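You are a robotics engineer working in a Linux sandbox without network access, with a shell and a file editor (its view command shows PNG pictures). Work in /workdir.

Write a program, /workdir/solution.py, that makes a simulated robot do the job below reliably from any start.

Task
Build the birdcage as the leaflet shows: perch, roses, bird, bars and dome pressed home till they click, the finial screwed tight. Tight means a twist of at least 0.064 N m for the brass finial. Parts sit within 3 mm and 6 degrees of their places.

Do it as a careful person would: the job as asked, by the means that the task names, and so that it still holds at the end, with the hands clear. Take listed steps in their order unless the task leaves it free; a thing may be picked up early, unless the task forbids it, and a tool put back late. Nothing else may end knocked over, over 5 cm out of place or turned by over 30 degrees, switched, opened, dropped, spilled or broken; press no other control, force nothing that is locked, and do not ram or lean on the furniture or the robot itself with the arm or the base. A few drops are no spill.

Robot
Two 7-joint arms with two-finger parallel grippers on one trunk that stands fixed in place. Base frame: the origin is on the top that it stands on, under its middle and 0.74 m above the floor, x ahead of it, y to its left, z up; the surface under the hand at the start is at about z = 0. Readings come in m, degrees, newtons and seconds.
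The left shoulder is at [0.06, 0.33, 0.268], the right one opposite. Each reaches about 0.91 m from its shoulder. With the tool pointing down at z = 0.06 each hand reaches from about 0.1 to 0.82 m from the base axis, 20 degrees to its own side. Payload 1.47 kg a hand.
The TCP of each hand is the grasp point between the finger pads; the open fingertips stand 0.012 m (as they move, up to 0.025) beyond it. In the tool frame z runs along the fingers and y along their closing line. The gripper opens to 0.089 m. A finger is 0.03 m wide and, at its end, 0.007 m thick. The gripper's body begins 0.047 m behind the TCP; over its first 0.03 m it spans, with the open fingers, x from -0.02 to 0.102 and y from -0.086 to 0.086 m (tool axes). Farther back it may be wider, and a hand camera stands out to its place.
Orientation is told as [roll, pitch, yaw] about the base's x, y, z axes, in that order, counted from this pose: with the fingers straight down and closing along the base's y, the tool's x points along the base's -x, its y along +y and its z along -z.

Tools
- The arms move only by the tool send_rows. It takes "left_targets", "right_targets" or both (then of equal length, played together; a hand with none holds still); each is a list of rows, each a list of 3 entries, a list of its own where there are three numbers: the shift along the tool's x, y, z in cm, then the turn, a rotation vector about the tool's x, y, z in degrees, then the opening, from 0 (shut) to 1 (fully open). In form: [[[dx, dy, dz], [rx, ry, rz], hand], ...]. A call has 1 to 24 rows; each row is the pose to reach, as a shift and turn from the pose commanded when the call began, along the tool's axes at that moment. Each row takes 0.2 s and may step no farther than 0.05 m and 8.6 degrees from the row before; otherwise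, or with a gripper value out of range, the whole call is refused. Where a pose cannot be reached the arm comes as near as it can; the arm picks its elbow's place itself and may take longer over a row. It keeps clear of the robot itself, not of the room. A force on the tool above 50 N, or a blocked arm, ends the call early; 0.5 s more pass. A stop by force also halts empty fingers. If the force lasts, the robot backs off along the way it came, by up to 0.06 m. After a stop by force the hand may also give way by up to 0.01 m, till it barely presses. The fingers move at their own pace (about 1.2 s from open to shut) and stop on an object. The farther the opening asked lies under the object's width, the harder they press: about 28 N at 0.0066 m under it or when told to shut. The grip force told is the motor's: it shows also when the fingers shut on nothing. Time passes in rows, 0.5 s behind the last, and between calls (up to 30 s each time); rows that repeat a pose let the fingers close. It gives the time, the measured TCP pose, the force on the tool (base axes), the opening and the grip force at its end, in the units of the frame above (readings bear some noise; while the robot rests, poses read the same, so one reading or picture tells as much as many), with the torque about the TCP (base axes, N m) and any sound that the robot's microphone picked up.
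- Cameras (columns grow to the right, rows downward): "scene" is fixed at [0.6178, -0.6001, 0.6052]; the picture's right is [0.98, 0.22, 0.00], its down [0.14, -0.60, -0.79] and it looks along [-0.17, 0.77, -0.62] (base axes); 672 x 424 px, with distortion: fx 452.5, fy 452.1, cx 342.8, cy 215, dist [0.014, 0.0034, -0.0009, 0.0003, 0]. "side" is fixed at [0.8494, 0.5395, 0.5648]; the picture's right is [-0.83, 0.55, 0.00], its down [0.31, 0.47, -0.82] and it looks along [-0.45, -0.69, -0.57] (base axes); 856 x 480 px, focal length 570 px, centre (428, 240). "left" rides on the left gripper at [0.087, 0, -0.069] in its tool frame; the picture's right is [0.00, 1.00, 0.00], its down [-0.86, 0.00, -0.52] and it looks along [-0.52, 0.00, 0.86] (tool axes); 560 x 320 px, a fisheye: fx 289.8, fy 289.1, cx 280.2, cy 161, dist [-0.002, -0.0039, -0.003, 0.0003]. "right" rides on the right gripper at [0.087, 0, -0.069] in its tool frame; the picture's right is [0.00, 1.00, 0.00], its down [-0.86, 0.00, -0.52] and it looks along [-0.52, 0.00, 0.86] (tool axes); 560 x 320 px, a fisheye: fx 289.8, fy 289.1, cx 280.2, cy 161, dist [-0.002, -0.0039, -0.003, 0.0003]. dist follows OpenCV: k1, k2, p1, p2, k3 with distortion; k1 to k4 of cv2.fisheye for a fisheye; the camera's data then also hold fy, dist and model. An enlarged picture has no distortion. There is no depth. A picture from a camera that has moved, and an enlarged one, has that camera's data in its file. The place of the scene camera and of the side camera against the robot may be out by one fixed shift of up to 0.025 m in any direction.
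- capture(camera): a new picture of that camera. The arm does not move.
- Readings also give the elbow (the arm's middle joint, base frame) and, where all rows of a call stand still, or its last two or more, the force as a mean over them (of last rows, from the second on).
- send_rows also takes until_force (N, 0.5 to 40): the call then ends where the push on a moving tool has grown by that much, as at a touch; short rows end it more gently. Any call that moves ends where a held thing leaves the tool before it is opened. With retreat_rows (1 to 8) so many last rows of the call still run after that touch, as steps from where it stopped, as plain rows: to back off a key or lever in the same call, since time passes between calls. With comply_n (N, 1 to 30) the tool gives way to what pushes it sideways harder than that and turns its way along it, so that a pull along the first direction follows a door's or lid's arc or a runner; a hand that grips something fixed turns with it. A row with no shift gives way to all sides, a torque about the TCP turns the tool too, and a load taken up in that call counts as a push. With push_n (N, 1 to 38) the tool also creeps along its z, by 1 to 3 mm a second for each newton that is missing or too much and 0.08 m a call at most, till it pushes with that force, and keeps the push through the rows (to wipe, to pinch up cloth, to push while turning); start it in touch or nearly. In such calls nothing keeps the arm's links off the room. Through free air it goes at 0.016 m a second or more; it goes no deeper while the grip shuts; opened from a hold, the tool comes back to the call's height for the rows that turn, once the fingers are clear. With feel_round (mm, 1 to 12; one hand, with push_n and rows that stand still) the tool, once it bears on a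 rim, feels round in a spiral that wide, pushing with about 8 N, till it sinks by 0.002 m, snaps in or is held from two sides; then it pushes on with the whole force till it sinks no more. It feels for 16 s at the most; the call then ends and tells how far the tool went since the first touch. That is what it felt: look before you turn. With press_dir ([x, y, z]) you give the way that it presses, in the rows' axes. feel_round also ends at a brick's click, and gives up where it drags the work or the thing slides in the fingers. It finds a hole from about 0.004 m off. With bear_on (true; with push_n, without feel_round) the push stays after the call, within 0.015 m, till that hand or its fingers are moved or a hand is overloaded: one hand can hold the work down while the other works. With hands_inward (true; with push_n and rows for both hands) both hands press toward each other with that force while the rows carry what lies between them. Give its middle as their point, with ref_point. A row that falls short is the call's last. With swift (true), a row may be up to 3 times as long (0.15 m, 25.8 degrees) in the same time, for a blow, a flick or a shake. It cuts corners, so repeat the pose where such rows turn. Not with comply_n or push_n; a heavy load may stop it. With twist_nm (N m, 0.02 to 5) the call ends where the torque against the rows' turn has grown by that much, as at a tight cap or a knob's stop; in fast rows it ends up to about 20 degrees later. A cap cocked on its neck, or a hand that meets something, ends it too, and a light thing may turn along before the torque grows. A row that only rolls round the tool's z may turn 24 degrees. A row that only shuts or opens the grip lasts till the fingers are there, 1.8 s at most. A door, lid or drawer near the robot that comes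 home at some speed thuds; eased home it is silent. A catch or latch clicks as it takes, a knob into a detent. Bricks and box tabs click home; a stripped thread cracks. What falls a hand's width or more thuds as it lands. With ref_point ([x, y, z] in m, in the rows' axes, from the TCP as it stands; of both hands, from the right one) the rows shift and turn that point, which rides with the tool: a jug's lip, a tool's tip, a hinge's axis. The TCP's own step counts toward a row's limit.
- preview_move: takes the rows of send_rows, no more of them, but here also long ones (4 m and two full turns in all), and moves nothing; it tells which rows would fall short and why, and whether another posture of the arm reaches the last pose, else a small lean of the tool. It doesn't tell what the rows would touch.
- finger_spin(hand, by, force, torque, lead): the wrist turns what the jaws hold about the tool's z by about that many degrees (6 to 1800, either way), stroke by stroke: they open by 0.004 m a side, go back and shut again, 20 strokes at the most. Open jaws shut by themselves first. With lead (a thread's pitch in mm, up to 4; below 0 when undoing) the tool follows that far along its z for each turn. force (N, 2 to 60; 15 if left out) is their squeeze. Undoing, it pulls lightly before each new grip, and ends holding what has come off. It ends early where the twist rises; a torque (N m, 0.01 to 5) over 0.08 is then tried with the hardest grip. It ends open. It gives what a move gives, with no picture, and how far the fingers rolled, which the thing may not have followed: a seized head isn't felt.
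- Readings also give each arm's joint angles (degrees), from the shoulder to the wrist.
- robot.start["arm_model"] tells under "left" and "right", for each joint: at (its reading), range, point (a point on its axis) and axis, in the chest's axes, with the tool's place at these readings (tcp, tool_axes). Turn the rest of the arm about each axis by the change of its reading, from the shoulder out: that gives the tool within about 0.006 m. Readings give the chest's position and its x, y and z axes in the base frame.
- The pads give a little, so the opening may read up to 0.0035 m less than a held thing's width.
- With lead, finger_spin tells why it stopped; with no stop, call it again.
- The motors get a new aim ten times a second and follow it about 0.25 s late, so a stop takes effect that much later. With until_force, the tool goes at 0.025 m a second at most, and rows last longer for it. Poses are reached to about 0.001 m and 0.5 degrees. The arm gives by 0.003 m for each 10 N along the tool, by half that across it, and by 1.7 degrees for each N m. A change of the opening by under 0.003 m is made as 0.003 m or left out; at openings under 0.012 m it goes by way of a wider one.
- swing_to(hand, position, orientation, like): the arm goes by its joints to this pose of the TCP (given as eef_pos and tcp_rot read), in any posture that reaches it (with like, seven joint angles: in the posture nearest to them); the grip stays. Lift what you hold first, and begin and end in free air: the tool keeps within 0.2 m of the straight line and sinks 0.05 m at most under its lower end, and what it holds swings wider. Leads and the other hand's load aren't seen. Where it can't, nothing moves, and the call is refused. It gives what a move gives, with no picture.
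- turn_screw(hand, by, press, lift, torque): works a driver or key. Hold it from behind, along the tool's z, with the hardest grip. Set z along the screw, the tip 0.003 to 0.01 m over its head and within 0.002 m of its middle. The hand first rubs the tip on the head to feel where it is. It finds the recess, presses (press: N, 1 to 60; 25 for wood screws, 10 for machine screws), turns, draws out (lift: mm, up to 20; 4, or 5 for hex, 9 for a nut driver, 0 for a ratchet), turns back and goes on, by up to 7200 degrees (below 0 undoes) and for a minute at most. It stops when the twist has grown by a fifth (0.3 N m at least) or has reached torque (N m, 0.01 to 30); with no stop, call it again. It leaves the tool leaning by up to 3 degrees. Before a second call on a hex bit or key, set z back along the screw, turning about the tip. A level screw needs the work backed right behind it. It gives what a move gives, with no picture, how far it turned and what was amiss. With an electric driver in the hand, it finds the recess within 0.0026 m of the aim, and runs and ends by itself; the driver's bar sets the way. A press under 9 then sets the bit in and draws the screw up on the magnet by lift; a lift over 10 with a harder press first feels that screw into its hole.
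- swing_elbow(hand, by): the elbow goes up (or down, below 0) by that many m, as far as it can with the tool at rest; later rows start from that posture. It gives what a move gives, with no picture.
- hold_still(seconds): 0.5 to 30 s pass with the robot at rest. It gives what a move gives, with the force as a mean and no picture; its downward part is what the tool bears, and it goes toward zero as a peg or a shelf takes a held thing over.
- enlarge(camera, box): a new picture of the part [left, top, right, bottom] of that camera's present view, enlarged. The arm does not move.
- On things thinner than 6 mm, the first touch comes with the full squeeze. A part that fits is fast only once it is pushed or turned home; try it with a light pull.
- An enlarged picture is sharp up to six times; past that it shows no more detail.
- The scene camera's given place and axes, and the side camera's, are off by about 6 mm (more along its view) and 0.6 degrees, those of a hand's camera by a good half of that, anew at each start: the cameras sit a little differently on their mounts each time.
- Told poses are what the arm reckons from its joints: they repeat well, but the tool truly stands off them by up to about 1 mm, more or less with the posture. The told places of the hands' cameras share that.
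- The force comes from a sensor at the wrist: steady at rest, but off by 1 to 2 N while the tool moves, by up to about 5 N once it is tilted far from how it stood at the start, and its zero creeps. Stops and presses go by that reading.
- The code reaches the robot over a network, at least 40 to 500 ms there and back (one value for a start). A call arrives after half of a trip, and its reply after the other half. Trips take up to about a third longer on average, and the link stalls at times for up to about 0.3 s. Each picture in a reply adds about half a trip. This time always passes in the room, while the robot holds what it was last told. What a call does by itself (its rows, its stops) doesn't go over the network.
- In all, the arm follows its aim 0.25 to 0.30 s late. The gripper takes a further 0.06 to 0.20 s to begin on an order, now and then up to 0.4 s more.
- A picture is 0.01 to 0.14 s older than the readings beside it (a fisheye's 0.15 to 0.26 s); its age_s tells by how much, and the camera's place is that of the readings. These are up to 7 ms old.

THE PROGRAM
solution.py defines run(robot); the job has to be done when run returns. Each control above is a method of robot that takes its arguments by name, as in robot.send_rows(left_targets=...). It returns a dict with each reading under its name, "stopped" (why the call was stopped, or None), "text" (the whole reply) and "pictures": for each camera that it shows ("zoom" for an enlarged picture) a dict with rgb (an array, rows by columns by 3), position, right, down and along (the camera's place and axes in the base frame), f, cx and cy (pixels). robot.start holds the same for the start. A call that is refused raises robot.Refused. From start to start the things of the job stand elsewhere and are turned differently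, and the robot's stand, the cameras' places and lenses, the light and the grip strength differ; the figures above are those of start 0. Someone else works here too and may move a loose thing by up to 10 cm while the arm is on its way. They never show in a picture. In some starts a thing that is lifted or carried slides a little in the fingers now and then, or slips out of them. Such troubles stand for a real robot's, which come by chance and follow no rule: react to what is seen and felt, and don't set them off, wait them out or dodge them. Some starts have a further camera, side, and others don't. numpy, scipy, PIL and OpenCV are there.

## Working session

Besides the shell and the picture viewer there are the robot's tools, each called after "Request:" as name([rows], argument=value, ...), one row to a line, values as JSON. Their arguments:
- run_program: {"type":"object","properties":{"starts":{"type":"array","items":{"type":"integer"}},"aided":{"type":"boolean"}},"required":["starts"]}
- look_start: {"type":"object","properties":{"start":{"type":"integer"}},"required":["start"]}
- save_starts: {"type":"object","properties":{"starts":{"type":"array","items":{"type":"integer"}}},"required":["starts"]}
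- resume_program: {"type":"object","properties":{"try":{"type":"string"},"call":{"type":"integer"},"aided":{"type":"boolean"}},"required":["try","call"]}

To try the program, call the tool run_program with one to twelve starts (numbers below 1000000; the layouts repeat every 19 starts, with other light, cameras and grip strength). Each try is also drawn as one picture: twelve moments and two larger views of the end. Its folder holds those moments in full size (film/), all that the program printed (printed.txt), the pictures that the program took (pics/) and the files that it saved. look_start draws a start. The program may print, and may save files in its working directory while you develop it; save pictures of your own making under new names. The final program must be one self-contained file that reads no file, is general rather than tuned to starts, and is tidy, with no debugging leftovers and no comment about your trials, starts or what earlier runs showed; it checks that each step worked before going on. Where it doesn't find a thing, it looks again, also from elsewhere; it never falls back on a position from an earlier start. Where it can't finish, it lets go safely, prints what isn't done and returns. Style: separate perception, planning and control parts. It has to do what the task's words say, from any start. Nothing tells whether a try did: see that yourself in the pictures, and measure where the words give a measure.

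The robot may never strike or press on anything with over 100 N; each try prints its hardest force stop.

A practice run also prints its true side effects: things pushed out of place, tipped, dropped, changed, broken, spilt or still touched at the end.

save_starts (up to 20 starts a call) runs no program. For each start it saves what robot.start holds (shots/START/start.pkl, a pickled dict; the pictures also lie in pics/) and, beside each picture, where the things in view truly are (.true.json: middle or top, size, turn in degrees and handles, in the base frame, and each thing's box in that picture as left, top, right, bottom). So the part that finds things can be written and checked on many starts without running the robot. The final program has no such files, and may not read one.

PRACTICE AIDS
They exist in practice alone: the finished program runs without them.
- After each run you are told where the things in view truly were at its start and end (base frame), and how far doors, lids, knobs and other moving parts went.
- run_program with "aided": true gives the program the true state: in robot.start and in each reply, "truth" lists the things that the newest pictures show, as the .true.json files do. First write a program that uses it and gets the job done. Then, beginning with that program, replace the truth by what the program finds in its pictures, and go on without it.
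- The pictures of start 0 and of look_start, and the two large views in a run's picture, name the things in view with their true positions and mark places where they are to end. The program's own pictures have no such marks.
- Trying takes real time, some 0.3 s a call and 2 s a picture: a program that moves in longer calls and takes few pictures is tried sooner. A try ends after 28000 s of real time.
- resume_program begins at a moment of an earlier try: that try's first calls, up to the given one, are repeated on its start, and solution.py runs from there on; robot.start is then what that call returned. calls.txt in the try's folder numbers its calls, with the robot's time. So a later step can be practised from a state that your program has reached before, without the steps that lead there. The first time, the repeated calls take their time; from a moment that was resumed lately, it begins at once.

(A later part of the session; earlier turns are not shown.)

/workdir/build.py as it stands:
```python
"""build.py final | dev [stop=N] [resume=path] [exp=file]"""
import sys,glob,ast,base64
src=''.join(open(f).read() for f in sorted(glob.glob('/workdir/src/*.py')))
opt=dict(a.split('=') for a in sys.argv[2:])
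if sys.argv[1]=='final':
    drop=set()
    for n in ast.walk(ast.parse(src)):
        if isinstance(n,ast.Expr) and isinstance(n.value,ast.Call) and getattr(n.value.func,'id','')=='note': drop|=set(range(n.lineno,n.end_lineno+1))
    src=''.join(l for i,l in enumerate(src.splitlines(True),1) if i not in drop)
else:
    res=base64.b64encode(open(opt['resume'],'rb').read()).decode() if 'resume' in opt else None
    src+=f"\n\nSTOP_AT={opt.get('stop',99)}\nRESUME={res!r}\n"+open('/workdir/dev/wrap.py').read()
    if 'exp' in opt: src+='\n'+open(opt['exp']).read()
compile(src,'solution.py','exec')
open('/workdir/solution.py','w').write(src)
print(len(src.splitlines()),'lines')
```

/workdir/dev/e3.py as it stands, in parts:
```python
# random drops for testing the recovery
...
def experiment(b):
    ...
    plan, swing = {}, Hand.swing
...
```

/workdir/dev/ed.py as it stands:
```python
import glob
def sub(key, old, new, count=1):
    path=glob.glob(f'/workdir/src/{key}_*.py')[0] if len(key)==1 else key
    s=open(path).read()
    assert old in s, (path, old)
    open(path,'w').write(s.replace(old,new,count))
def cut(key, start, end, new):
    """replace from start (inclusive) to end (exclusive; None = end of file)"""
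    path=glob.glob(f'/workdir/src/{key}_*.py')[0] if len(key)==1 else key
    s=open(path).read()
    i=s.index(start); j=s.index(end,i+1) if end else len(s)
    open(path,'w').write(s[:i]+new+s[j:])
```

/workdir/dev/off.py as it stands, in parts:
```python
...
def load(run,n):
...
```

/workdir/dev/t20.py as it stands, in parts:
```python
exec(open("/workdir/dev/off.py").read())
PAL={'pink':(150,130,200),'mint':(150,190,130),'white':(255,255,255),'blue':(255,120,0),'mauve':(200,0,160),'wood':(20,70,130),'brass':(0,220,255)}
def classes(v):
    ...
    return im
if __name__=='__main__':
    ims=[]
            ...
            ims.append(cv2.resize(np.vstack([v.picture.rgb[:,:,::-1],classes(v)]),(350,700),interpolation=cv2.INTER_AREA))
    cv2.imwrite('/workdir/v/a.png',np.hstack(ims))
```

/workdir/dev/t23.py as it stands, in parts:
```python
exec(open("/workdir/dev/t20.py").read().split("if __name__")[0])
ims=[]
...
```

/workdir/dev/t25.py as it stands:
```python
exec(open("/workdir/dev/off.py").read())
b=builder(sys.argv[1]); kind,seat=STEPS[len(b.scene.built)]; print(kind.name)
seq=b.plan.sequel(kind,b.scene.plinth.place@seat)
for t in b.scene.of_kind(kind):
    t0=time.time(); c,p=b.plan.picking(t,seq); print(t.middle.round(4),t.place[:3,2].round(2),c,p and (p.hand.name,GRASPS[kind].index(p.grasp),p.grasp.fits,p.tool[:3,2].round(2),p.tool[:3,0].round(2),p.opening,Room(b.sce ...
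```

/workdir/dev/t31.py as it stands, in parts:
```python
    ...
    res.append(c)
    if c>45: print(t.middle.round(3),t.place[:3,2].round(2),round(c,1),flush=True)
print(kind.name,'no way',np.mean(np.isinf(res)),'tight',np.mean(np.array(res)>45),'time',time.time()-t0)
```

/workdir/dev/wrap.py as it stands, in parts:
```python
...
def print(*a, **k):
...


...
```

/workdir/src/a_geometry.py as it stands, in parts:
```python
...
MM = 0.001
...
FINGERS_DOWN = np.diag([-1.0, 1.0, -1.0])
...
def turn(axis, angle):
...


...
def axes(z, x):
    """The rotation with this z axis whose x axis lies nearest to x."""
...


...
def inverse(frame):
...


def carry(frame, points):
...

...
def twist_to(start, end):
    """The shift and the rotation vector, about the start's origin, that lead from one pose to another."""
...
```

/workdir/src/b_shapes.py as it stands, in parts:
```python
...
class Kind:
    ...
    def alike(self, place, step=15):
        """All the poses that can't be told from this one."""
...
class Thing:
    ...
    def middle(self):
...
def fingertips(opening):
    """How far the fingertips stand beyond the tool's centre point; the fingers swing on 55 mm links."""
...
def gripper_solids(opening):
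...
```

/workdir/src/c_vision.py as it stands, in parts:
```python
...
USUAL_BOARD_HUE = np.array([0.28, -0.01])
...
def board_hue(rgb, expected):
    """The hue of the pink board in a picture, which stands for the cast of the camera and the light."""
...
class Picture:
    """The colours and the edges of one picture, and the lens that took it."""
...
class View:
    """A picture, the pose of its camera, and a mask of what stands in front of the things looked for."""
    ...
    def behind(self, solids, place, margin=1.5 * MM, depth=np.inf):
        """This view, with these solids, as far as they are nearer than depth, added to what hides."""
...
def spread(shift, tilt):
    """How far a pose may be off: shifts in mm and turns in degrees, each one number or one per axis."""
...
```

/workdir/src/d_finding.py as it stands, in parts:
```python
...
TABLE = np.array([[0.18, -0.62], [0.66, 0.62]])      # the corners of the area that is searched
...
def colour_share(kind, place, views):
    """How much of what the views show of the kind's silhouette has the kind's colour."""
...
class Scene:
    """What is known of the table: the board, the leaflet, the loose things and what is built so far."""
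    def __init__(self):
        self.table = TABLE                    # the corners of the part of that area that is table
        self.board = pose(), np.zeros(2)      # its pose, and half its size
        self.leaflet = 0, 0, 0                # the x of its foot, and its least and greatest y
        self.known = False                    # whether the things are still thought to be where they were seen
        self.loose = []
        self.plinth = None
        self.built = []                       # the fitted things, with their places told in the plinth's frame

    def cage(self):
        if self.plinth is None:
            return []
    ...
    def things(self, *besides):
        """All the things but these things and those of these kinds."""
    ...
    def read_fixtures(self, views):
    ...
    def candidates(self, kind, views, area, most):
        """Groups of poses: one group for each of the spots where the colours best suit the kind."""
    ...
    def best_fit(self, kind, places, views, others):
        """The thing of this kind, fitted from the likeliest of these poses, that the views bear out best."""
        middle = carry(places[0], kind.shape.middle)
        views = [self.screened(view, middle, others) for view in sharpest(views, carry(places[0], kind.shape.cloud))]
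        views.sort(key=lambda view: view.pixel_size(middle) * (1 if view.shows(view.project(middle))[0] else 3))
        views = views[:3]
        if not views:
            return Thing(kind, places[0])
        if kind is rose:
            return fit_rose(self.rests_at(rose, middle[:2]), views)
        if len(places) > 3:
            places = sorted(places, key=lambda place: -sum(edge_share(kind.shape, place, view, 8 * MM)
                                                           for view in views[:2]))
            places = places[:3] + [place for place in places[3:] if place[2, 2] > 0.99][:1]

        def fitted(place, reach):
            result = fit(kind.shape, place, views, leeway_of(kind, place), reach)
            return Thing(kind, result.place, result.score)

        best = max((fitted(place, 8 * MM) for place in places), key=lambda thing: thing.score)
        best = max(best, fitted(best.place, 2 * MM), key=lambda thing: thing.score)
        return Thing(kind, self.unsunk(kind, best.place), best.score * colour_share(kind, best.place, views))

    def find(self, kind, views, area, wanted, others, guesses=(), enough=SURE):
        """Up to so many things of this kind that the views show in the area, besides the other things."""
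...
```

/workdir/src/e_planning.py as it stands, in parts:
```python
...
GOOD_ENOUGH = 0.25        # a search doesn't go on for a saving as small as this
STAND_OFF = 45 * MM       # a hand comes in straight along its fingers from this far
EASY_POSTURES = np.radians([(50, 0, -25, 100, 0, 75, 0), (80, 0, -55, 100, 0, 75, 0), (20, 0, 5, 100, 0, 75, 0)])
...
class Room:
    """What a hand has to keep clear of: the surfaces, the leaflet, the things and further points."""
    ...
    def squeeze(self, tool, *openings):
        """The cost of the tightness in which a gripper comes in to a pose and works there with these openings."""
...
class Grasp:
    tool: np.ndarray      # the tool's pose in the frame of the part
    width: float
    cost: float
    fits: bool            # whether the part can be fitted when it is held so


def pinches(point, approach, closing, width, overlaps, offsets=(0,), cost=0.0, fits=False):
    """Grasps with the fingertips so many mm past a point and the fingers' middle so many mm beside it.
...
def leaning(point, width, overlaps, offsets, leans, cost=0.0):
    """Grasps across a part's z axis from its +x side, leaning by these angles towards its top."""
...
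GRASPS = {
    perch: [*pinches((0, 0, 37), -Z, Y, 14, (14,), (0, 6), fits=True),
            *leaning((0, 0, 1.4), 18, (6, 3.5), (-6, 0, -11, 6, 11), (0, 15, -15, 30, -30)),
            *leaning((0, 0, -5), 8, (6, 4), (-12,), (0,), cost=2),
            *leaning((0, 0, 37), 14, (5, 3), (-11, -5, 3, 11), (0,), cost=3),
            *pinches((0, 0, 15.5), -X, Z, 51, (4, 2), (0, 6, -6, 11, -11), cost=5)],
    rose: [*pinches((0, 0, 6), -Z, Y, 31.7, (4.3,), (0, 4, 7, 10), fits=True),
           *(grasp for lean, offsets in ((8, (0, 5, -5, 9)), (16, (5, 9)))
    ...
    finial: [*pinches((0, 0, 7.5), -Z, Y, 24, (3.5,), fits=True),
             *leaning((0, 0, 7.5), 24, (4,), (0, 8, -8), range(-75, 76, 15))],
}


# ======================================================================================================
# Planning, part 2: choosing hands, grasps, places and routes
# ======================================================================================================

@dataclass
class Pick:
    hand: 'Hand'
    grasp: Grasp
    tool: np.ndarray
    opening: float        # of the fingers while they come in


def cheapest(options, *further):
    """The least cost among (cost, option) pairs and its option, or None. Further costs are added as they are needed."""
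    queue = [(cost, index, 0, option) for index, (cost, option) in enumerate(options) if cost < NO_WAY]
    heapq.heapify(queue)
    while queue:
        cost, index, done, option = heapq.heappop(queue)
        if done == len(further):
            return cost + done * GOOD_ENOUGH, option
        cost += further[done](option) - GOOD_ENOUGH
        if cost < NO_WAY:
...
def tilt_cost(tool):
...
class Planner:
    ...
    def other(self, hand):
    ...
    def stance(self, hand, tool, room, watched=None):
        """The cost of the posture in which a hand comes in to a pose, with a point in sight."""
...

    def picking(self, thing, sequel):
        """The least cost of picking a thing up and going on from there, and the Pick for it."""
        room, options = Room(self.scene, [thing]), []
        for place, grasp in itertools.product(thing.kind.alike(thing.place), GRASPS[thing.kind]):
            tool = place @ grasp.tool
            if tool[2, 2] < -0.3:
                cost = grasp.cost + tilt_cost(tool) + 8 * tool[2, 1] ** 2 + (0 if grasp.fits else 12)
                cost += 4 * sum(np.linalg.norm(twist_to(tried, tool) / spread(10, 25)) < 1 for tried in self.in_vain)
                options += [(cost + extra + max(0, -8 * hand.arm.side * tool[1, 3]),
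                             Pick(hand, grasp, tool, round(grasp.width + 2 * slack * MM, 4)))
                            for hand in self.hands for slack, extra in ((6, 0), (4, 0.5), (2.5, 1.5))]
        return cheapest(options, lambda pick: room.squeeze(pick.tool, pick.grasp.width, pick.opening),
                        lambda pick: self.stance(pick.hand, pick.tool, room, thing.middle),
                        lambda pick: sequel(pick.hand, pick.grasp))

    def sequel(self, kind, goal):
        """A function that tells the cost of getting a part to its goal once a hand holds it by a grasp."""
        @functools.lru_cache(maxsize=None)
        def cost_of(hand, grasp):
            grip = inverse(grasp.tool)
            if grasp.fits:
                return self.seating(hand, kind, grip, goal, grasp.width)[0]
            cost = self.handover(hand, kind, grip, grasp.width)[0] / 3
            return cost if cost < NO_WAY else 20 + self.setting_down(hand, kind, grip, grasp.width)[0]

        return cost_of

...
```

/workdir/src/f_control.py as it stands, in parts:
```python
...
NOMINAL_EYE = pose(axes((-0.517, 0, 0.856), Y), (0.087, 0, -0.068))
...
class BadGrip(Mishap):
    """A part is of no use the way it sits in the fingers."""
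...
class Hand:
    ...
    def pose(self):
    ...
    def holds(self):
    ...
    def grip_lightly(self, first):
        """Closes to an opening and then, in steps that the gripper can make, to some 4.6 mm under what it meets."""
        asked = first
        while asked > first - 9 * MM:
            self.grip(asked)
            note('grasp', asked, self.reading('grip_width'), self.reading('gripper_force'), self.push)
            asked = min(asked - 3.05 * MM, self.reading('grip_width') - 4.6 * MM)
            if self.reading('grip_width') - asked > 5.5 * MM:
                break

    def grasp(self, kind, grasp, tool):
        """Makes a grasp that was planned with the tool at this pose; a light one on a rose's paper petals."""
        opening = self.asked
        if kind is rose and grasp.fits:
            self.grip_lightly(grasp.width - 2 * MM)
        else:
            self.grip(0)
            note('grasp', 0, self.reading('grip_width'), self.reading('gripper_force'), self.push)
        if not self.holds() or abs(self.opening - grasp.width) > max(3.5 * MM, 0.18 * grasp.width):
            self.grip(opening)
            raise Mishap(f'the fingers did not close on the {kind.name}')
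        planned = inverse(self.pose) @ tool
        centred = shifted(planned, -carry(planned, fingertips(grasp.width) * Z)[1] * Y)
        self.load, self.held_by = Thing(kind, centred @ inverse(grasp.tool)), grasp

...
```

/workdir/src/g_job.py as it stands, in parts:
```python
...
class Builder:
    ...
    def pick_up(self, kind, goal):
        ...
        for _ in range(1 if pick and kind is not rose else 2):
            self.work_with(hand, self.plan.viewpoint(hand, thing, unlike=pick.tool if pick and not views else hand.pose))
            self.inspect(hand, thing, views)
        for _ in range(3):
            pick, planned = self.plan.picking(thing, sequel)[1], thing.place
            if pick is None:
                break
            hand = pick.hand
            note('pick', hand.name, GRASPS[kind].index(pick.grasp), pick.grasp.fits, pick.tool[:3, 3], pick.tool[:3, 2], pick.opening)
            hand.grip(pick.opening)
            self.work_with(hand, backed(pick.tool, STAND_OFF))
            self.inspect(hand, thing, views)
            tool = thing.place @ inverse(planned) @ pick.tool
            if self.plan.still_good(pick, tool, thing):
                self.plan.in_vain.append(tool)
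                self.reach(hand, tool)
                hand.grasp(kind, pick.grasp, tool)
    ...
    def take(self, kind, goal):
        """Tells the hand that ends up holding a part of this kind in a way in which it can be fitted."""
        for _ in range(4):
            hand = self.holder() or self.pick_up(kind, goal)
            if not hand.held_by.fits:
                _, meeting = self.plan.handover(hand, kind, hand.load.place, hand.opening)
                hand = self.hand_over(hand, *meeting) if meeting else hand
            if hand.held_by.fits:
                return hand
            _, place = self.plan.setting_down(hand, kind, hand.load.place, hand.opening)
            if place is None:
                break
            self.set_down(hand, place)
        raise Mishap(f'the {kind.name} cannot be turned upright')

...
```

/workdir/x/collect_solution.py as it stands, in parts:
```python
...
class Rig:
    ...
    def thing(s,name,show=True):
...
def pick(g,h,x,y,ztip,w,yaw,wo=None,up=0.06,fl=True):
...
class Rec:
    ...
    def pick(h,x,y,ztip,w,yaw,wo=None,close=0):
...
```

```bash
cd /workdir && PYTHONPATH=dev python3 - <<'E'
from ed import *
sub('e','''    fits: bool            # whether the part can be fitted when it is held so
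''','''    fits: bool            # whether the part can be fitted when it is held so
    rough: bool = False   # whether it is only good for moving the part to a free spot
''')
sub('e',''',
            *leaning((0, 0, 37), 14, (5, 3), (-11, -5, 3, 11), (0,), cost=3),
            *pinches((0, 0, 15.5), -X, Z, 51, (4, 2), (0, 6, -6, 11, -11), cost=5)],''','],')
sub('e','''range(-75, 76, 15))],
}
''','''range(-75, 76, 15))],
}


def rough_grasps(thing):
    """Pinches from all sides in which the pads meet a thing at points that lie about opposite each other."""
    height = thing.middle[2] - thing.cloud[:, 2].min()
    for yaw, lean in itertools.product(range(0, 360, 15), (0, 15, -15, 30, -30, 45, 60)):
        frame = pose(turn(Z, yaw) @ turn(Y, lean) @ FINGERS_DOWN, thing.middle)
        cloud, rise = carry(inverse(frame), thing.cloud), frame[2, 0]
        offsets = np.arange(cloud[:, 0].min() - 9 * MM, cloud[:, 0].max() + 12 * MM, 6 * MM)
        for offset, clearance in itertools.product(offsets, (1.6 * MM, 6 * MM, 13 * MM)):
            tips = (height - clearance + offset * rise - 16 * MM * abs(rise)) / -frame[2, 2]
            pinched = cloud[(np.abs(cloud[:, 0] - offset) < 15 * MM) & (cloud[:, 2] < tips)]
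            if len(pinched) < 10:
                continue
            low, high = pinched[:, 1].min(), pinched[:, 1].max()
            touches = np.array([pinched[np.abs(pinched[:, 1] - side) < 0.5 * MM].mean(0) for side in (low, high)])
            askew = np.linalg.norm((touches[1] - touches[0])[::2]) / (high - low + 4 * MM)
            inside = min(tips - touches[:, 2].max(), 15 * MM - np.abs(touches[:, 0] - offset).max())
            if high - low < 0.07 and askew < 0.4 and inside > 1.5 * MM:
                tool = frame @ pose(position=(offset, (low + high) / 2, tips - fingertips(high - low)))
                cost = ROUGH + 15 * askew + 15 * MM / inside + 100 * abs(touches[:, 0].mean())
                yield Grasp(inverse(thing.place) @ tool, round(high - low, 3), cost, False, True)
''')
sub('e',"STAND_OFF = 45","ROUGH = 30                # the cost of having to move a part before it can be taken properly\nSTAND_OFF = 45")
cut('e','''    def picking(self, thing, sequel):''','''    def sequel(self''','''    def picking(self, thing, sequel):
        """The least cost of picking a thing up and going on from there, and the Pick for it."""
        best = self.best_pick(thing, thing.kind.alike(thing.place), GRASPS[thing.kind], sequel)
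        if best[0] > ROUGH + 15:
            return min(best, self.best_pick(thing, [thing.place], rough_grasps(thing), lambda *_: 0), key=lambda pair: pair[0])
        return best

    def best_pick(self, thing, places, grasps, sequel):
        room, options = Room(self.scene, [thing]), []
        for place, grasp in itertools.product(places, grasps):
            tool = place @ grasp.tool
            if tool[2, 2] < -0.3:
                cost = grasp.cost + tilt_cost(tool) + 8 * tool[2, 1] ** 2 + (0 if grasp.fits else 12)
                cost += 4 * sum(np.linalg.norm(twist_to(tried, tool) / spread(10, 25)) < 1 for tried in self.in_vain)
                options += [(cost + extra + max(0, -8 * hand.arm.side * tool[1, 3]),
                             Pick(hand, grasp, tool, round(grasp.width + 2 * slack * MM, 4)))
                            for hand in self.hands for slack, extra in ((6, 0), (4, 0.5), (2.5, 1.5))]
        return cheapest(options, lambda pick: room.squeeze(pick.tool, pick.grasp.width, pick.opening),
                        lambda pick: self.stance(pick.hand, pick.tool, room, thing.middle),
                        lambda pick: sequel(pick.hand, pick.grasp))

''')
sub('g',"GRASPS[kind].index(pick.grasp), pick.grasp.fits","pick.grasp.rough or GRASPS[kind].index(pick.grasp), pick.grasp.fits")
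sub('g',"            if not hand.held_by.fits:\n","            if not hand.held_by.fits and not hand.held_by.rough:\n")
sub('g','''            if place is None:
                break
            self.set_down''','''            if place is None:
                raise BadGrip(f'the {kind.name} cannot be set down the way it is held')
            self.set_down''')
sub('f','''        if kind is rose and grasp.fits:
            self.grip_lightly(grasp.width - 2 * MM)''','''        if kind is rose and grasp.width > 6 * MM:
            self.grip_lightly(grasp.width + (2 if grasp.rough else -2) * MM)''')
sub('f',"        if not self.holds() or abs(self.opening - grasp.width) > max(3.5 * MM, 0.18 * grasp.width):",
"        if not self.holds() or not grasp.rough and abs(self.opening - grasp.width) > max(3.5 * MM, 0.18 * grasp.width):")
sub('f',"first - 9 * MM","first - 14 * MM")
sub('dev/t25.py',"GRASPS[kind].index(p.grasp)","p.grasp.rough or GRASPS[kind].index(p.grasp),p.grasp.width")
sub('dev/t31.py',"c>45: print","c>75: print"); sub('dev/t31.py',"np.array(res)>45)","np.array(res)>75),'rough',np.mean(np.array(res)>42)")
E
export OMP_NUM_THREADS=1 OPENBLAS_NUM_THREADS=1; python3 dev/t25.py 027_start30/state_0064.pkl; python3 dev/t25.py 028_start49/state_0055.pkl;  (python3 dev/t31.py 027_start34/state_0055.pkl perch 100; python3 dev/t31.py 027_start34/state_0166.pkl rose 80) > x/mc1.txt 2>&1 & (python3 dev/t31.py 027_start34/state_0212.pkl bird 80; python3 dev/t31.py 027_start34/state_0485.pkl bar 100;  python3 dev/t31.py 027_start34/state_0765.pkl finial 80) > x/mc2.txt 2>&1; wait; cat x/mc1.txt x/mc2.txt
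```

```text
perch
[ 0.264  -0.0981  0.009 ] [-0.05  1.   -0.08] 48.378124282111 ('right', True, np.float64(0.051), False, array([ 0., -0., -1.]), array([ 1., -0., -0.]), np.float64(0.063), np.float64(0.002703776531337812)) 4.574732542037964
perch
[ 0.2643 -0.0955  0.0097] [-0.06  0.99 -0.11] 46.690396580110594 ('right', True, np.float64(0.051), False, array([ 0., -0., -1.]), array([ 1., -0., -0.]), np.float64(0.063), np.float64(0.003986215585321399)) 4.3900346755981445
perch no way 0.0 tight 0.0 rough 0.25 time 171.06068086624146
[0.447 0.185 0.02 ] [ 0.25 -0.6   0.76] inf
rose no way 0.0125 tight 0.0125 rough 0.3625 time 125.46934175491333
bird no way 0.0 tight 0.0 rough 0.2625 time 25.641000747680664
[ 0.373 -0.109  0.017] [-0.61 -0.79  0.  ] inf
bar no way 0.01 tight 0.01 rough 0.33 time 31.2202091217041
finial no way 0.0 tight 0.0 rough 0.2 time 96.88611555099487
```

```bash
cd /workdir && ls runs/028_start38/pics | head -4; cat > dev/t32.py <<'E'
exec(open("/workdir/dev/off.py").read())
import json
run=sys.argv[1]; fs=sorted(glob.glob(f'/workdir/runs/{run}/pics/*.png')); vs=[]; cast={}
fs=[f for f in fs if not os.path.basename(f).startswith('000')][:18]
for i,f in enumerate(fs):
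    j=json.load(open(f[:-4]+'.json')); j['rgb']=cv2.imread(f)[:,:,::-1].copy(); h=i//9
    cast.setdefault(h,board_hue(j['rgb'],USUAL_BOARD_HUE)); p=Picture(j,board_hue(j['rgb'],cast[h]))
    cam=pose(axes(j['along'],np.array(j['right'])),j['position']); v=View(p,cam,np.zeros(p.size[::-1],np.uint8)); tool=cam@inverse(NOMINAL_EYE)
    vs.append(v.behind(gripper_solids(0.089)[:8],tool,6*MM))
print(cast)
s=Scene(); s.read_fixtures(vs)
for g in s.candidates(plinth,vs,TABLE,3):
    t=s.best_fit(plinth,g,vs,[]); print(g[0][:3,3],t.middle,t.score,colour_share(plinth,t.place,vs[6:9]),colour_share(plinth,t.place,vs[15:]))
exec(open('/workdir/dev/t20.py').read().split('if __name__')[0].split('\n',1)[1].replace("'wood':","'green':(0,90,0),'wood':"))
cv2.imwrite('/workdir/v/a.png',np.vstack([np.hstack([v.picture.rgb[:,:,::-1],classes(v)]) for v in (vs[6],vs[15])]))
E
python3 dev/t32.py 028_start38; sed -i "s/'wood':(20/'green':(0,90,0),'wood':(20/" dev/t20.py; grep -A22 "survey \[" runs/028_start46/log.txt | grep "rose\|survey \["
```

```text
000_left.json
000_left.png
000_right.json
000_right.png
{0: array([ 0.2659, -0.0205], dtype=float32), 1: array([ 0.3125, -0.0425], dtype=float32)}
[ 0.38  -0.002  0.028] [ 0.378  -0.0018  0.0195] 0.182970166247228 0.9041650128676235 0.9006400487656202
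[ 0.234 -0.31   0.017] [ 0.225  -0.3094  0.0085] 0.07684477787356052 0.0 0.0
[0.236 0.304 0.017] [0.2295 0.2978 0.0085] 0.1019139776009923 0.0 0.0
  55   63.5    23 survey [003]
        rose 0.81 [299.3 188.1  27. ] [0. 0. 1.]
        rose 0.72 [481.8 -78.3  22.5] [0. 0. 1.]
 193  286.5    53 survey [011]
        rose 0.69 [482.1 -77.7  21.9] [0. 0. 1.]
 352  548.2    89 survey [024]
        rose 0.00 [399.6 -21.   30. ] [-0.  0.  1.]
        rose 0.75 [298.4 187.1  22.7] [0. 0. 1.]
```

View /workdir/v/a.png

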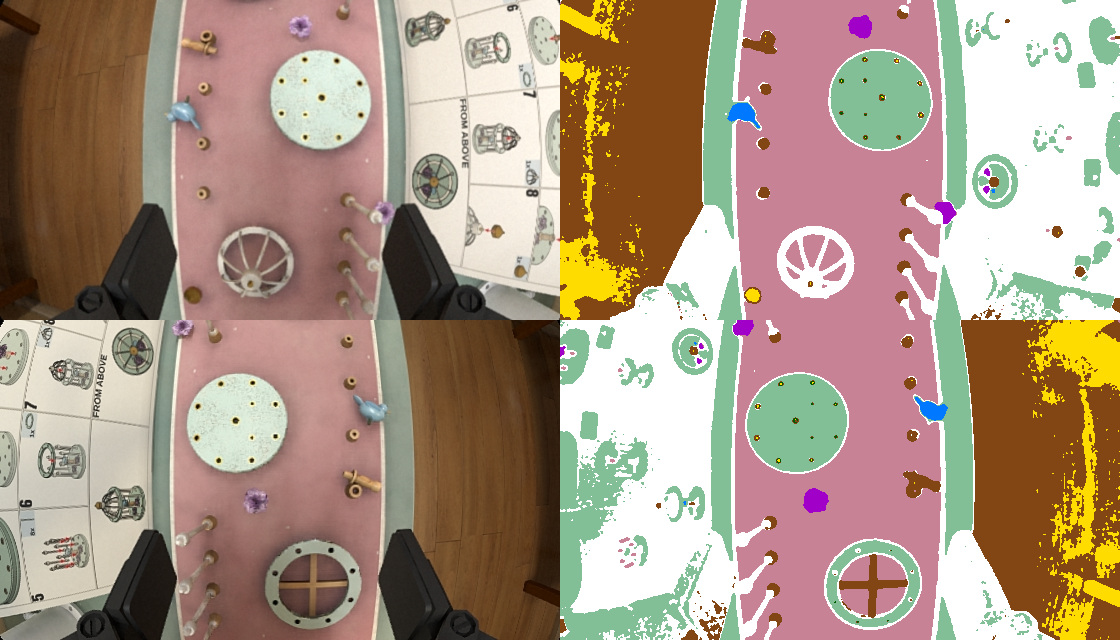

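```bash
cd /workdir && PYTHONPATH=dev python3 - <<'E'
from ed import *
sub('d',"        views = views[:3]\n","        views = views[:1 if kind is plinth else 3]\n")
sub('d','''        self.loose = []
        for kind in (ring, dome, bird, rose, finial, perch, bar):
            if missing[kind]:
                self.loose += self.find(kind, views, TABLE, missing[kind], self.things(),
                                        seats if kind in (perch, bar) else ())
''','''        earlier, self.loose = self.loose, []
        for kind in (ring, dome, bird, rose, finial, perch, bar):
            guesses = [thing.place for thing in earlier if thing.kind is kind] + (seats if kind in (perch, bar) else [])
            if missing[kind]:
                self.loose += self.find(kind, views, TABLE, missing[kind], self.things(), guesses)
''')
E
python3 dev/t32.py 028_start38 | head -2; sed -i 's/^DROP = .*/DROP = dict(perch=0.6, rose=0.8, bird=1.0, bar=0.0, ring=0.0, dome=0.0, finial=0.0)/' dev/e3.py; python3 build.py dev stop=4 exp=dev/e3.py
```

```text
{0: array([ 0.2659, -0.0205], dtype=float32), 1: array([ 0.3125, -0.0425], dtype=float32)}
[ 0.38  -0.002  0.028] [0.3767 0.0019 0.0204] 0.9088877237317403 0.8697060865540385 0.9361309220580744
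2188 lines
```

Request:
run_program(starts=[58,63,68,52,53,54,55,56])

```text
start 58: the program ran to its end; ended at 989 s after 593 calls; force stops 0; side effects: none; picture: runs/029_start58/film.png
truly, at the start (base frame, m): green cage ring middle [0.475, -0.205, 0.024], turned 90.0 degrees; turned perch middle [0.444, -0.12, 0.019], turned -160.0 degrees; china bluebird middle [0.61, -0.075, 0.01], turned 97.0 degrees; mauve paper rose middle [0.478, -0.004, 0.022], turned -131.0 degrees; mauve paper rose middle [0.539, 0.012, 0.022], turned -63.0 degrees; cage bar middle [0.345, -0.125, 0.076], turned 90.0 degrees; cage bar middle [0.345, -0.17, 0.076], turned 90.0 degrees; cage bar middle [0.345, -0.215, 0.076], turned 90.0 degrees; cage bar middle [0.345, -0.26, 0.076], turned 90.0 degrees; cage bar middle [0.345, 0.125, 0.076], turned 90.0 degrees; cage bar middle [0.345, 0.17, 0.076], turned 90.0 degrees; cage bar middle [0.345, 0.215, 0.076], turned 90.0 degrees; cage bar middle [0.345, 0.26, 0.076], turned 90.0 degrees; wire dome middle [0.445, 0.162, 0.05], turned 3.0 degrees; brass finial middle [0.446, 0.342, 0.014], turned 35.0 degrees; birdcage leaflet middle [0.164, -0.044, 0.133], turned 92.0 degrees
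truly, at the end (base frame, m): green cage ring middle [0.475, -0.205, 0.024], turned 90.0 degrees; turned perch middle [0.375, 0.0, 0.043], turned -54.0 degrees; china bluebird middle [0.61, -0.075, 0.01], turned 97.0 degrees; mauve paper rose middle [0.504, -0.014, 0.022], turned 149.0 degrees; mauve paper rose middle [0.52, 0.288, 0.021], turned -121.0 degrees; cage bar middle [0.345, -0.125, 0.076], turned 90.0 degrees; cage bar middle [0.345, -0.17, 0.076], turned 90.0 degrees; cage bar middle [0.345, -0.215, 0.076], turned 90.0 degrees; cage bar middle [0.345, -0.26, 0.076], turned 90.0 degrees; cage bar middle [0.345, 0.125, 0.076], turned 90.0 degrees; cage bar middle [0.345, 0.17, 0.076], turned 90.0 degrees; cage bar middle [0.345, 0.215, 0.076], turned 90.0 degrees; cage bar middle [0.345, 0.26, 0.076], turned 90.0 degrees; wire dome middle [0.445, 0.162, 0.05], turned 3.0 degrees; brass finial middle [0.446, 0.342, 0.014], turned 35.0 degrees
The perch was dropped on purpose.
The perch cannot be set down the way it is held.
The perch slipped out of the fingers.
The rose was dropped on purpose.
The rose slipped out of the fingers.
No rose is to be seen.
The rose is not to be made out in the fingers.
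No rose is to be seen.
The rose is not to be made out in the fingers.
No rose is to be seen.
No rose is to be seen.
No rose is to be seen.
Not fitted: rose, rose, bird, bar, bar, bar, bar, bar, bar, bar, bar, ring, dome, finial.
built 1 time 989 cpu 273

start 63: the program ran to its end; ended at 645 s after 493 calls; force stops 0; side effects: none; picture: runs/029_start63/film.png
truly, at the start (base frame, m): green cage ring middle [0.475, -0.205, 0.024], turned 90.0 degrees; turned perch middle [0.357, 0.088, 0.019], turned -169.0 degrees; china bluebird middle [0.546, -0.008, 0.021], turned -59.0 degrees; mauve paper rose middle [0.525, 0.054, 0.026], turned 90.0 degrees; mauve paper rose middle [0.304, 0.179, 0.022], turned 136.0 degrees; cage bar middle [0.345, -0.125, 0.076], turned 90.0 degrees; cage bar middle [0.345, -0.17, 0.076], turned 90.0 degrees; cage bar middle [0.345, -0.215, 0.076], turned 90.0 degrees; cage bar middle [0.345, -0.26, 0.076], turned 90.0 degrees; cage bar middle [0.345, 0.125, 0.076], turned 90.0 degrees; cage bar middle [0.345, 0.17, 0.076], turned 90.0 degrees; cage bar middle [0.345, 0.215, 0.076], turned 90.0 degrees; cage bar middle [0.345, 0.26, 0.076], turned 90.0 degrees; wire dome middle [0.491, 0.185, 0.05], turned 90.0 degrees; brass finial middle [0.48, 0.314, 0.025], turned -163.0 degrees; green cage plinth middle [0.38, 0.0, 0.02], turned 90.0 degrees
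truly, at the end (base frame, m): green cage ring middle [0.475, -0.205, 0.024], turned 90.0 degrees; turned perch middle [0.379, 0.0, 0.043], turned -96.0 degrees; china bluebird middle [0.546, -0.008, 0.021], turned -59.0 degrees; mauve paper rose middle [0.398, -0.021, 0.03], turned 44.0 degrees; mauve paper rose middle [0.441, 0.075, 0.022], turned 171.0 degrees; cage bar middle [0.345, -0.125, 0.076], turned 90.0 degrees; cage bar middle [0.345, -0.17, 0.076], turned 90.0 degrees; cage bar middle [0.345, -0.215, 0.076], turned 90.0 degrees; cage bar middle [0.345, -0.26, 0.076], turned 90.0 degrees; cage bar middle [0.345, 0.125, 0.076], turned 90.0 degrees; cage bar middle [0.345, 0.17, 0.076], turned 90.0 degrees; cage bar middle [0.345, 0.215, 0.076], turned 90.0 degrees; cage bar middle [0.345, 0.26, 0.076], turned 90.0 degrees; wire dome middle [0.491, 0.185, 0.05], turned 90.0 degrees; brass finial middle [0.48, 0.314, 0.025], turned -163.0 degrees
The rose was dropped on purpose.
No rose is to be seen.
No rose is to be seen.
The left hand met something on its way in.
No rose is to be seen.
No rose is to be seen.
No rose is to be seen.
No rose is to be seen.
No rose is to be seen.
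Not fitted: rose, bird, bar, bar, bar, bar, bar, bar, bar, bar, ring, dome, finial.
built 2 time 645 cpu 178

start 68: the program ran to its end; ended at 981 s after 656 calls; force stops 0; side effects: none; picture: runs/029_start68/film.png
truly, at the start (base frame, m): green cage ring middle [0.475, -0.205, 0.024], turned 90.0 degrees; turned perch middle [0.264, -0.098, 0.008], turned -8.0 degrees; china bluebird middle [0.541, 0.19, 0.021], turned 91.0 degrees; mauve paper rose middle [0.553, 0.056, 0.022], turned -163.0 degrees; mauve paper rose middle [0.385, 0.098, 0.022], turned -106.0 degrees; cage bar middle [0.345, -0.125, 0.076], turned 90.0 degrees; cage bar middle [0.345, -0.17, 0.076], turned 90.0 degrees; cage bar middle [0.345, -0.215, 0.076], turned 90.0 degrees; cage bar middle [0.345, -0.26, 0.076], turned 90.0 degrees; cage bar middle [0.345, 0.125, 0.076], turned 90.0 degrees; cage bar middle [0.345, 0.17, 0.076], turned 90.0 degrees; cage bar middle [0.345, 0.215, 0.076], turned 90.0 degrees; cage bar middle [0.345, 0.26, 0.076], turned 90.0 degrees; wire dome middle [0.46, 0.205, 0.05], turned 90.0 degrees; brass finial middle [0.547, 0.259, 0.025], turned 11.0 degrees; birdcage leaflet middle [0.16, 0.008, 0.133], turned 90.0 degrees
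truly, at the end (base frame, m): green cage ring middle [0.475, -0.205, 0.024], turned 90.0 degrees; turned perch middle [0.38, 0.0, 0.043], turned 21.0 degrees; china bluebird middle [0.541, 0.19, 0.021], turned 91.0 degrees; mauve paper rose middle [0.451, 0.083, 0.021], turned -21.0 degrees; mauve paper rose middle [0.4, -0.021, 0.03], turned -77.0 degrees; cage bar middle [0.345, -0.125, 0.076], turned 90.0 degrees; cage bar middle [0.345, -0.17, 0.076], turned 90.0 degrees; cage bar middle [0.345, -0.215, 0.076], turned 90.0 degrees; cage bar middle [0.345, -0.26, 0.076], turned 90.0 degrees; cage bar middle [0.345, 0.125, 0.076], turned 90.0 degrees; cage bar middle [0.345, 0.17, 0.076], turned 90.0 degrees; cage bar middle [0.345, 0.215, 0.076], turned 90.0 degrees; cage bar middle [0.345, 0.26, 0.076], turned 90.0 degrees; wire dome middle [0.46, 0.205, 0.05], turned 90.0 degrees; brass finial middle [0.547, 0.259, 0.025], turned 11.0 degrees
The perch cannot be set down the way it is held.
The perch was dropped on purpose.
The rose was dropped on purpose.
No rose is to be seen.
No rose is to be seen.
The rose is not to be made out in the fingers.
No rose is to be seen.
No rose is to be seen.
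No rose is to be seen.
No rose is to be seen.
No rose is to be seen.
No rose is to be seen.
Not fitted: rose, bird, bar, bar, bar, bar, bar, bar, bar, bar, ring, dome, finial.
built 2 time 980 cpu 177

start 52: the program ran to its end; ended at 1036 s after 615 calls; force stops 0; side effects: none; picture: runs/029_start52/film.png
truly, at the start (base frame, m): green cage ring middle [0.475, -0.205, 0.024], turned 90.0 degrees; turned perch middle [0.314, -0.105, 0.019], turned 82.0 degrees; china bluebird middle [0.532, -0.05, 0.022], turned 122.0 degrees; mauve paper rose middle [0.565, 0.195, 0.022], turned 89.0 degrees; mauve paper rose middle [0.562, 0.131, 0.022], turned 153.0 degrees; cage bar middle [0.345, -0.125, 0.076], turned 90.0 degrees; cage bar middle [0.345, -0.17, 0.076], turned 90.0 degrees; cage bar middle [0.345, -0.215, 0.076], turned 90.0 degrees; cage bar middle [0.345, -0.26, 0.076], turned 90.0 degrees; cage bar middle [0.345, 0.125, 0.076], turned 90.0 degrees; cage bar middle [0.345, 0.17, 0.076], turned 90.0 degrees; cage bar middle [0.345, 0.215, 0.076], turned 90.0 degrees; cage bar middle [0.345, 0.26, 0.076], turned 90.0 degrees; wire dome middle [0.46, 0.205, 0.05], turned 90.0 degrees; brass finial middle [0.421, 0.312, 0.025], turned 34.0 degrees; birdcage leaflet middle [0.166, 0.039, 0.133], turned 91.0 degrees
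truly, at the end (base frame, m): green cage ring middle [0.475, -0.205, 0.024], turned 90.0 degrees; turned perch middle [0.38, -0.001, 0.043], turned 100.0 degrees; china bluebird middle [0.532, -0.05, 0.022], turned 121.0 degrees; mauve paper rose middle [0.371, -0.029, 0.038], turned 1.0 degrees; mauve paper rose middle [0.53, 0.279, 0.021], turned 102.0 degrees; cage bar middle [0.345, -0.125, 0.076], turned 90.0 degrees; cage bar middle [0.345, -0.17, 0.076], turned 90.0 degrees; cage bar middle [0.345, -0.215, 0.076], turned 90.0 degrees; cage bar middle [0.345, -0.26, 0.076], turned 90.0 degrees; cage bar middle [0.345, 0.125, 0.076], turned 90.0 degrees; cage bar middle [0.345, 0.17, 0.076], turned 90.0 degrees; cage bar middle [0.345, 0.215, 0.076], turned 90.0 degrees; cage bar middle [0.345, 0.26, 0.076], turned 90.0 degrees; wire dome middle [0.46, 0.205, 0.05], turned 90.0 degrees; brass finial middle [0.421, 0.312, 0.025], turned 34.0 degrees
There is no room to take the perch.
The perch was dropped on purpose.
The fingers did not close on the rose.
The rose was dropped on purpose.
The rose did not find its seat.
The rose is not to be made out in the fingers.
There is no room to fit the rose.
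The right hand has no room.
The right hand has no room.
The right hand has no room.
The right hand has no room.
Not fitted: rose, rose, bird, bar, bar, bar, bar, bar, bar, bar, bar, ring, dome, finial.
built 1 time 1036 cpu 203

start 53: the program ran to its end; ended at 739 s after 452 calls; force stops 0; side effects: none; picture: runs/029_start53/film.png
truly, at the start (base frame, m): green cage ring middle [0.475, -0.205, 0.024], turned 90.0 degrees; turned perch middle [0.459, -0.091, 0.019], turned 167.0 degrees; china bluebird middle [0.554, 0.179, 0.021], turned 135.0 degrees; mauve paper rose middle [0.525, 0.054, 0.026], turned 90.0 degrees; mauve paper rose middle [0.558, -0.097, 0.022], turned 169.0 degrees; cage bar middle [0.345, -0.125, 0.076], turned 90.0 degrees; cage bar middle [0.345, -0.17, 0.076], turned 90.0 degrees; cage bar middle [0.345, -0.215, 0.076], turned 90.0 degrees; cage bar middle [0.345, -0.26, 0.076], turned 90.0 degrees; cage bar middle [0.345, 0.125, 0.076], turned 90.0 degrees; cage bar middle [0.345, 0.17, 0.076], turned 90.0 degrees; cage bar middle [0.345, 0.215, 0.076], turned 90.0 degrees; cage bar middle [0.345, 0.26, 0.076], turned 90.0 degrees; wire dome middle [0.46, 0.205, 0.05], turned 90.0 degrees; brass finial middle [0.267, 0.273, 0.014], turned 170.0 degrees; green cage plinth middle [0.38, 0.0, 0.02], turned 90.0 degrees
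truly, at the end (base frame, m): green cage ring middle [0.475, -0.205, 0.024], turned 90.0 degrees; turned perch middle [0.38, 0.0, 0.043], turned -162.0 degrees; china bluebird middle [0.38, 0.002, 0.079], turned 88.0 degrees; mauve paper rose middle [0.4, -0.021, 0.03], turned -108.0 degrees; mauve paper rose middle [0.401, 0.02, 0.03], turned 167.0 degrees; cage bar middle [0.345, -0.125, 0.076], turned 90.0 degrees; cage bar middle [0.345, -0.17, 0.076], turned 90.0 degrees; cage bar middle [0.345, -0.215, 0.076], turned 90.0 degrees; cage bar middle [0.345, -0.26, 0.076], turned 90.0 degrees; cage bar middle [0.345, 0.125, 0.076], turned 90.0 degrees; cage bar middle [0.345, 0.17, 0.076], turned 90.0 degrees; cage bar middle [0.345, 0.215, 0.076], turned 90.0 degrees; cage bar middle [0.345, 0.26, 0.076], turned 90.0 degrees; wire dome middle [0.41, 0.136, 0.05], turned 88.0 degrees; brass finial middle [0.267, 0.273, 0.014], turned 170.0 degrees; green cage plinth middle [0.38, 0.0, 0.02], turned 90.0 degrees
The rose slipped out of the fingers.
The rose was dropped on purpose.
The bird was dropped on purpose.
built 4 time 739 cpu 75

start 54: the program ran to its end; ended at 633 s after 428 calls; force stops 0; side effects: none; picture: runs/029_start54/film.png
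truly, at the start (base frame, m): green cage ring middle [0.475, -0.105, 0.024], turned 90.0 degrees; turned perch middle [0.494, -0.005, 0.019], turned -92.0 degrees; china bluebird middle [0.524, 0.044, 0.021], turned 152.0 degrees; mauve paper rose middle [0.559, 0.295, 0.022], turned -168.0 degrees; mauve paper rose middle [0.387, 0.198, 0.022], turned -104.0 degrees; cage bar middle [0.345, -0.025, 0.076], turned 90.0 degrees; cage bar middle [0.345, -0.07, 0.076], turned 90.0 degrees; cage bar middle [0.345, -0.115, 0.076], turned 90.0 degrees; cage bar middle [0.345, -0.16, 0.076], turned 90.0 degrees; cage bar middle [0.345, 0.225, 0.076], turned 90.0 degrees; cage bar middle [0.345, 0.27, 0.076], turned 90.0 degrees; cage bar middle [0.345, 0.315, 0.076], turned 90.0 degrees; cage bar middle [0.345, 0.36, 0.076], turned 90.0 degrees; wire dome middle [0.46, 0.305, 0.05], turned 90.0 degrees; brass finial middle [0.462, 0.476, 0.014], turned -26.0 degrees; green cage plinth middle [0.38, 0.1, 0.02], turned 90.0 degrees
truly, at the end (base frame, m): green cage ring middle [0.475, -0.105, 0.024], turned 90.0 degrees; turned perch middle [0.38, 0.1, 0.044], turned 81.0 degrees; china bluebird middle [0.524, 0.044, 0.021], turned 152.0 degrees; mauve paper rose middle [0.559, 0.295, 0.022], turned -168.0 degrees; mauve paper rose middle [0.387, 0.198, 0.022], turned -104.0 degrees; cage bar middle [0.345, -0.025, 0.076], turned 90.0 degrees; cage bar middle [0.345, -0.07, 0.076], turned 90.0 degrees; cage bar middle [0.345, -0.115, 0.076], turned 90.0 degrees; cage bar middle [0.345, -0.16, 0.076], turned 90.0 degrees; cage bar middle [0.345, 0.225, 0.076], turned 90.0 degrees; cage bar middle [0.345, 0.27, 0.076], turned 90.0 degrees; cage bar middle [0.345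, 0.315, 0.076], turned 90.0 degrees; cage bar middle [0.345, 0.36, 0.076], turned 90.0 degrees; wire dome middle [0.46, 0.305, 0.05], turned 90.0 degrees; brass finial middle [0.462, 0.476, 0.014], turned -26.0 degrees; birdcage leaflet middle [0.166, -0.032, 0.133], turned 89.0 degrees
The perch was dropped on purpose.
The perch is not where it was seen.
The perch is not where it was seen.
The perch is not where it was seen.
The perch is not where it was seen.
The perch is not where it was seen.
The perch is not where it was seen.
The perch is not where it was seen.
The perch is not where it was seen.
Not fitted: perch, rose, rose, bird, bar, bar, bar, bar, bar, bar, bar, bar, ring, dome, finial.
built 0 time 633 cpu 146

start 55: the program ran to its end; ended at 754 s after 544 calls; force stops 0; side effects: none; picture: runs/029_start55/film.png
truly, at the start (base frame, m): green cage ring middle [0.475, -0.205, 0.024], turned 90.0 degrees; turned perch middle [0.513, 0.001, 0.019], turned 148.0 degrees; china bluebird middle [0.537, -0.046, 0.021], turned -174.0 degrees; mauve paper rose middle [0.525, 0.054, 0.026], turned 90.0 degrees; mauve paper rose middle [0.55, 0.136, 0.022], turned 57.0 degrees; cage bar middle [0.345, -0.125, 0.076], turned 90.0 degrees; cage bar middle [0.345, -0.17, 0.076], turned 90.0 degrees; cage bar middle [0.345, -0.215, 0.076], turned 90.0 degrees; cage bar middle [0.345, -0.26, 0.076], turned 90.0 degrees; cage bar middle [0.345, 0.125, 0.076], turned 90.0 degrees; cage bar middle [0.345, 0.17, 0.076], turned 90.0 degrees; cage bar middle [0.345, 0.215, 0.076], turned 90.0 degrees; cage bar middle [0.345, 0.26, 0.076], turned 90.0 degrees; wire dome middle [0.453, 0.151, 0.05], turned 162.0 degrees; brass finial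 middle [0.295, 0.275, 0.025], turned 79.0 degrees; birdcage leaflet middle [0.178, -0.027, 0.133], turned 90.0 degrees
truly, at the end (base frame, m): green cage ring middle [0.475, -0.205, 0.024], turned 90.0 degrees; turned perch middle [0.379, 0.0, 0.043], turned 127.0 degrees; china bluebird middle [0.537, -0.046, 0.021], turned -174.0 degrees; mauve paper rose middle [0.518, 0.031, 0.021], turned 53.0 degrees; mauve paper rose middle [0.399, -0.021, 0.03], turned -19.0 degrees; cage bar middle [0.345, -0.125, 0.076], turned 90.0 degrees; cage bar middle [0.345, -0.17, 0.076], turned 90.0 degrees; cage bar middle [0.345, -0.215, 0.076], turned 90.0 degrees; cage bar middle [0.345, -0.26, 0.076], turned 90.0 degrees; cage bar middle [0.345, 0.125, 0.076], turned 90.0 degrees; cage bar middle [0.345, 0.17, 0.076], turned 90.0 degrees; cage bar middle [0.345, 0.215, 0.076], turned 90.0 degrees; cage bar middle [0.345, 0.26, 0.076], turned 90.0 degrees; wire dome middle [0.453, 0.152, 0.05], turned 162.0 degrees; brass finial middle [0.295, 0.275, 0.025], turned 79.0 degrees
The perch was dropped on purpose.
The rose was dropped on purpose.
No rose is to be seen.
No rose is to be seen.
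No rose is to be seen.
No rose is to be seen.
No rose is to be seen.
No rose is to be seen.
No rose is to be seen.
No rose is to be seen.
No rose is to be seen.
Not fitted: rose, bird, bar, bar, bar, bar, bar, bar, bar, bar, ring, dome, finial.
built 2 time 754 cpu 121

start 56: the program ran to its end; ended at 873 s after 522 calls; force stops 0; side effects: none; picture: runs/029_start56/film.png
truly, at the start (base frame, m): green cage ring middle [0.475, -0.205, 0.024], turned 90.0 degrees; turned perch middle [0.525, -0.085, 0.041], turned 90.0 degrees; china bluebird middle [0.484, -0.092, 0.021], turned 80.0 degrees; mauve paper rose middle [0.555, -0.017, 0.022], turned -115.0 degrees; mauve paper rose middle [0.56, 0.142, 0.022], turned -123.0 degrees; cage bar middle [0.345, -0.125, 0.076], turned 90.0 degrees; cage bar middle [0.345, -0.17, 0.076], turned 90.0 degrees; cage bar middle [0.345, -0.215, 0.076], turned 90.0 degrees; cage bar middle [0.345, -0.26, 0.076], turned 90.0 degrees; cage bar middle [0.345, 0.125, 0.076], turned 90.0 degrees; cage bar middle [0.345, 0.17, 0.076], turned 90.0 degrees; cage bar middle [0.345, 0.215, 0.076], turned 90.0 degrees; cage bar middle [0.345, 0.26, 0.076], turned 90.0 degrees; wire dome middle [0.424, 0.169, 0.05], turned -88.0 degrees; brass finial middle [0.532, 0.259, 0.025], turned -168.0 degrees; green cage plinth middle [0.38, 0.0, 0.02], turned 90.0 degrees
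truly, at the end (base frame, m): green cage ring middle [0.475, -0.205, 0.024], turned 90.0 degrees; turned perch middle [0.38, 0.0, 0.043], turned -55.0 degrees; china bluebird middle [0.484, -0.091, 0.021], turned 81.0 degrees; mauve paper rose middle [0.413, 0.432, 0.01], turned 0.0 degrees; mauve paper rose middle [0.465, -0.131, 0.021], turned 10.0 degrees; cage bar middle [0.345, -0.125, 0.076], turned 90.0 degrees; cage bar middle [0.345, -0.17, 0.076], turned 90.0 degrees; cage bar middle [0.345, -0.215, 0.076], turned 90.0 degrees; cage bar middle [0.345, -0.26, 0.076], turned 90.0 degrees; cage bar middle [0.345, 0.125, 0.076], turned 90.0 degrees; cage bar middle [0.345, 0.17, 0.076], turned 90.0 degrees; cage bar middle [0.345, 0.215, 0.076], turned 90.0 degrees; cage bar middle [0.345, 0.26, 0.076], turned 90.0 degrees; wire dome middle [0.424, 0.169, 0.05], turned -88.0 degrees; brass finial middle [0.532, 0.259, 0.025], turned -168.0 degrees
The rose slipped out of the fingers.
The fingers did not close on the rose.
The rose slipped out of the fingers.
The rose slipped out of the fingers.
The rose slipped out of the fingers.
The rose slipped out of the fingers.
The rose slipped out of the fingers.
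The left hand has no way to its aim.
The rose was dropped on purpose.
Not fitted: rose, rose, bird, bar, bar, bar, bar, bar, bar, bar, bar, ring, dome, finial.
built 1 time 873 cpu 242
```

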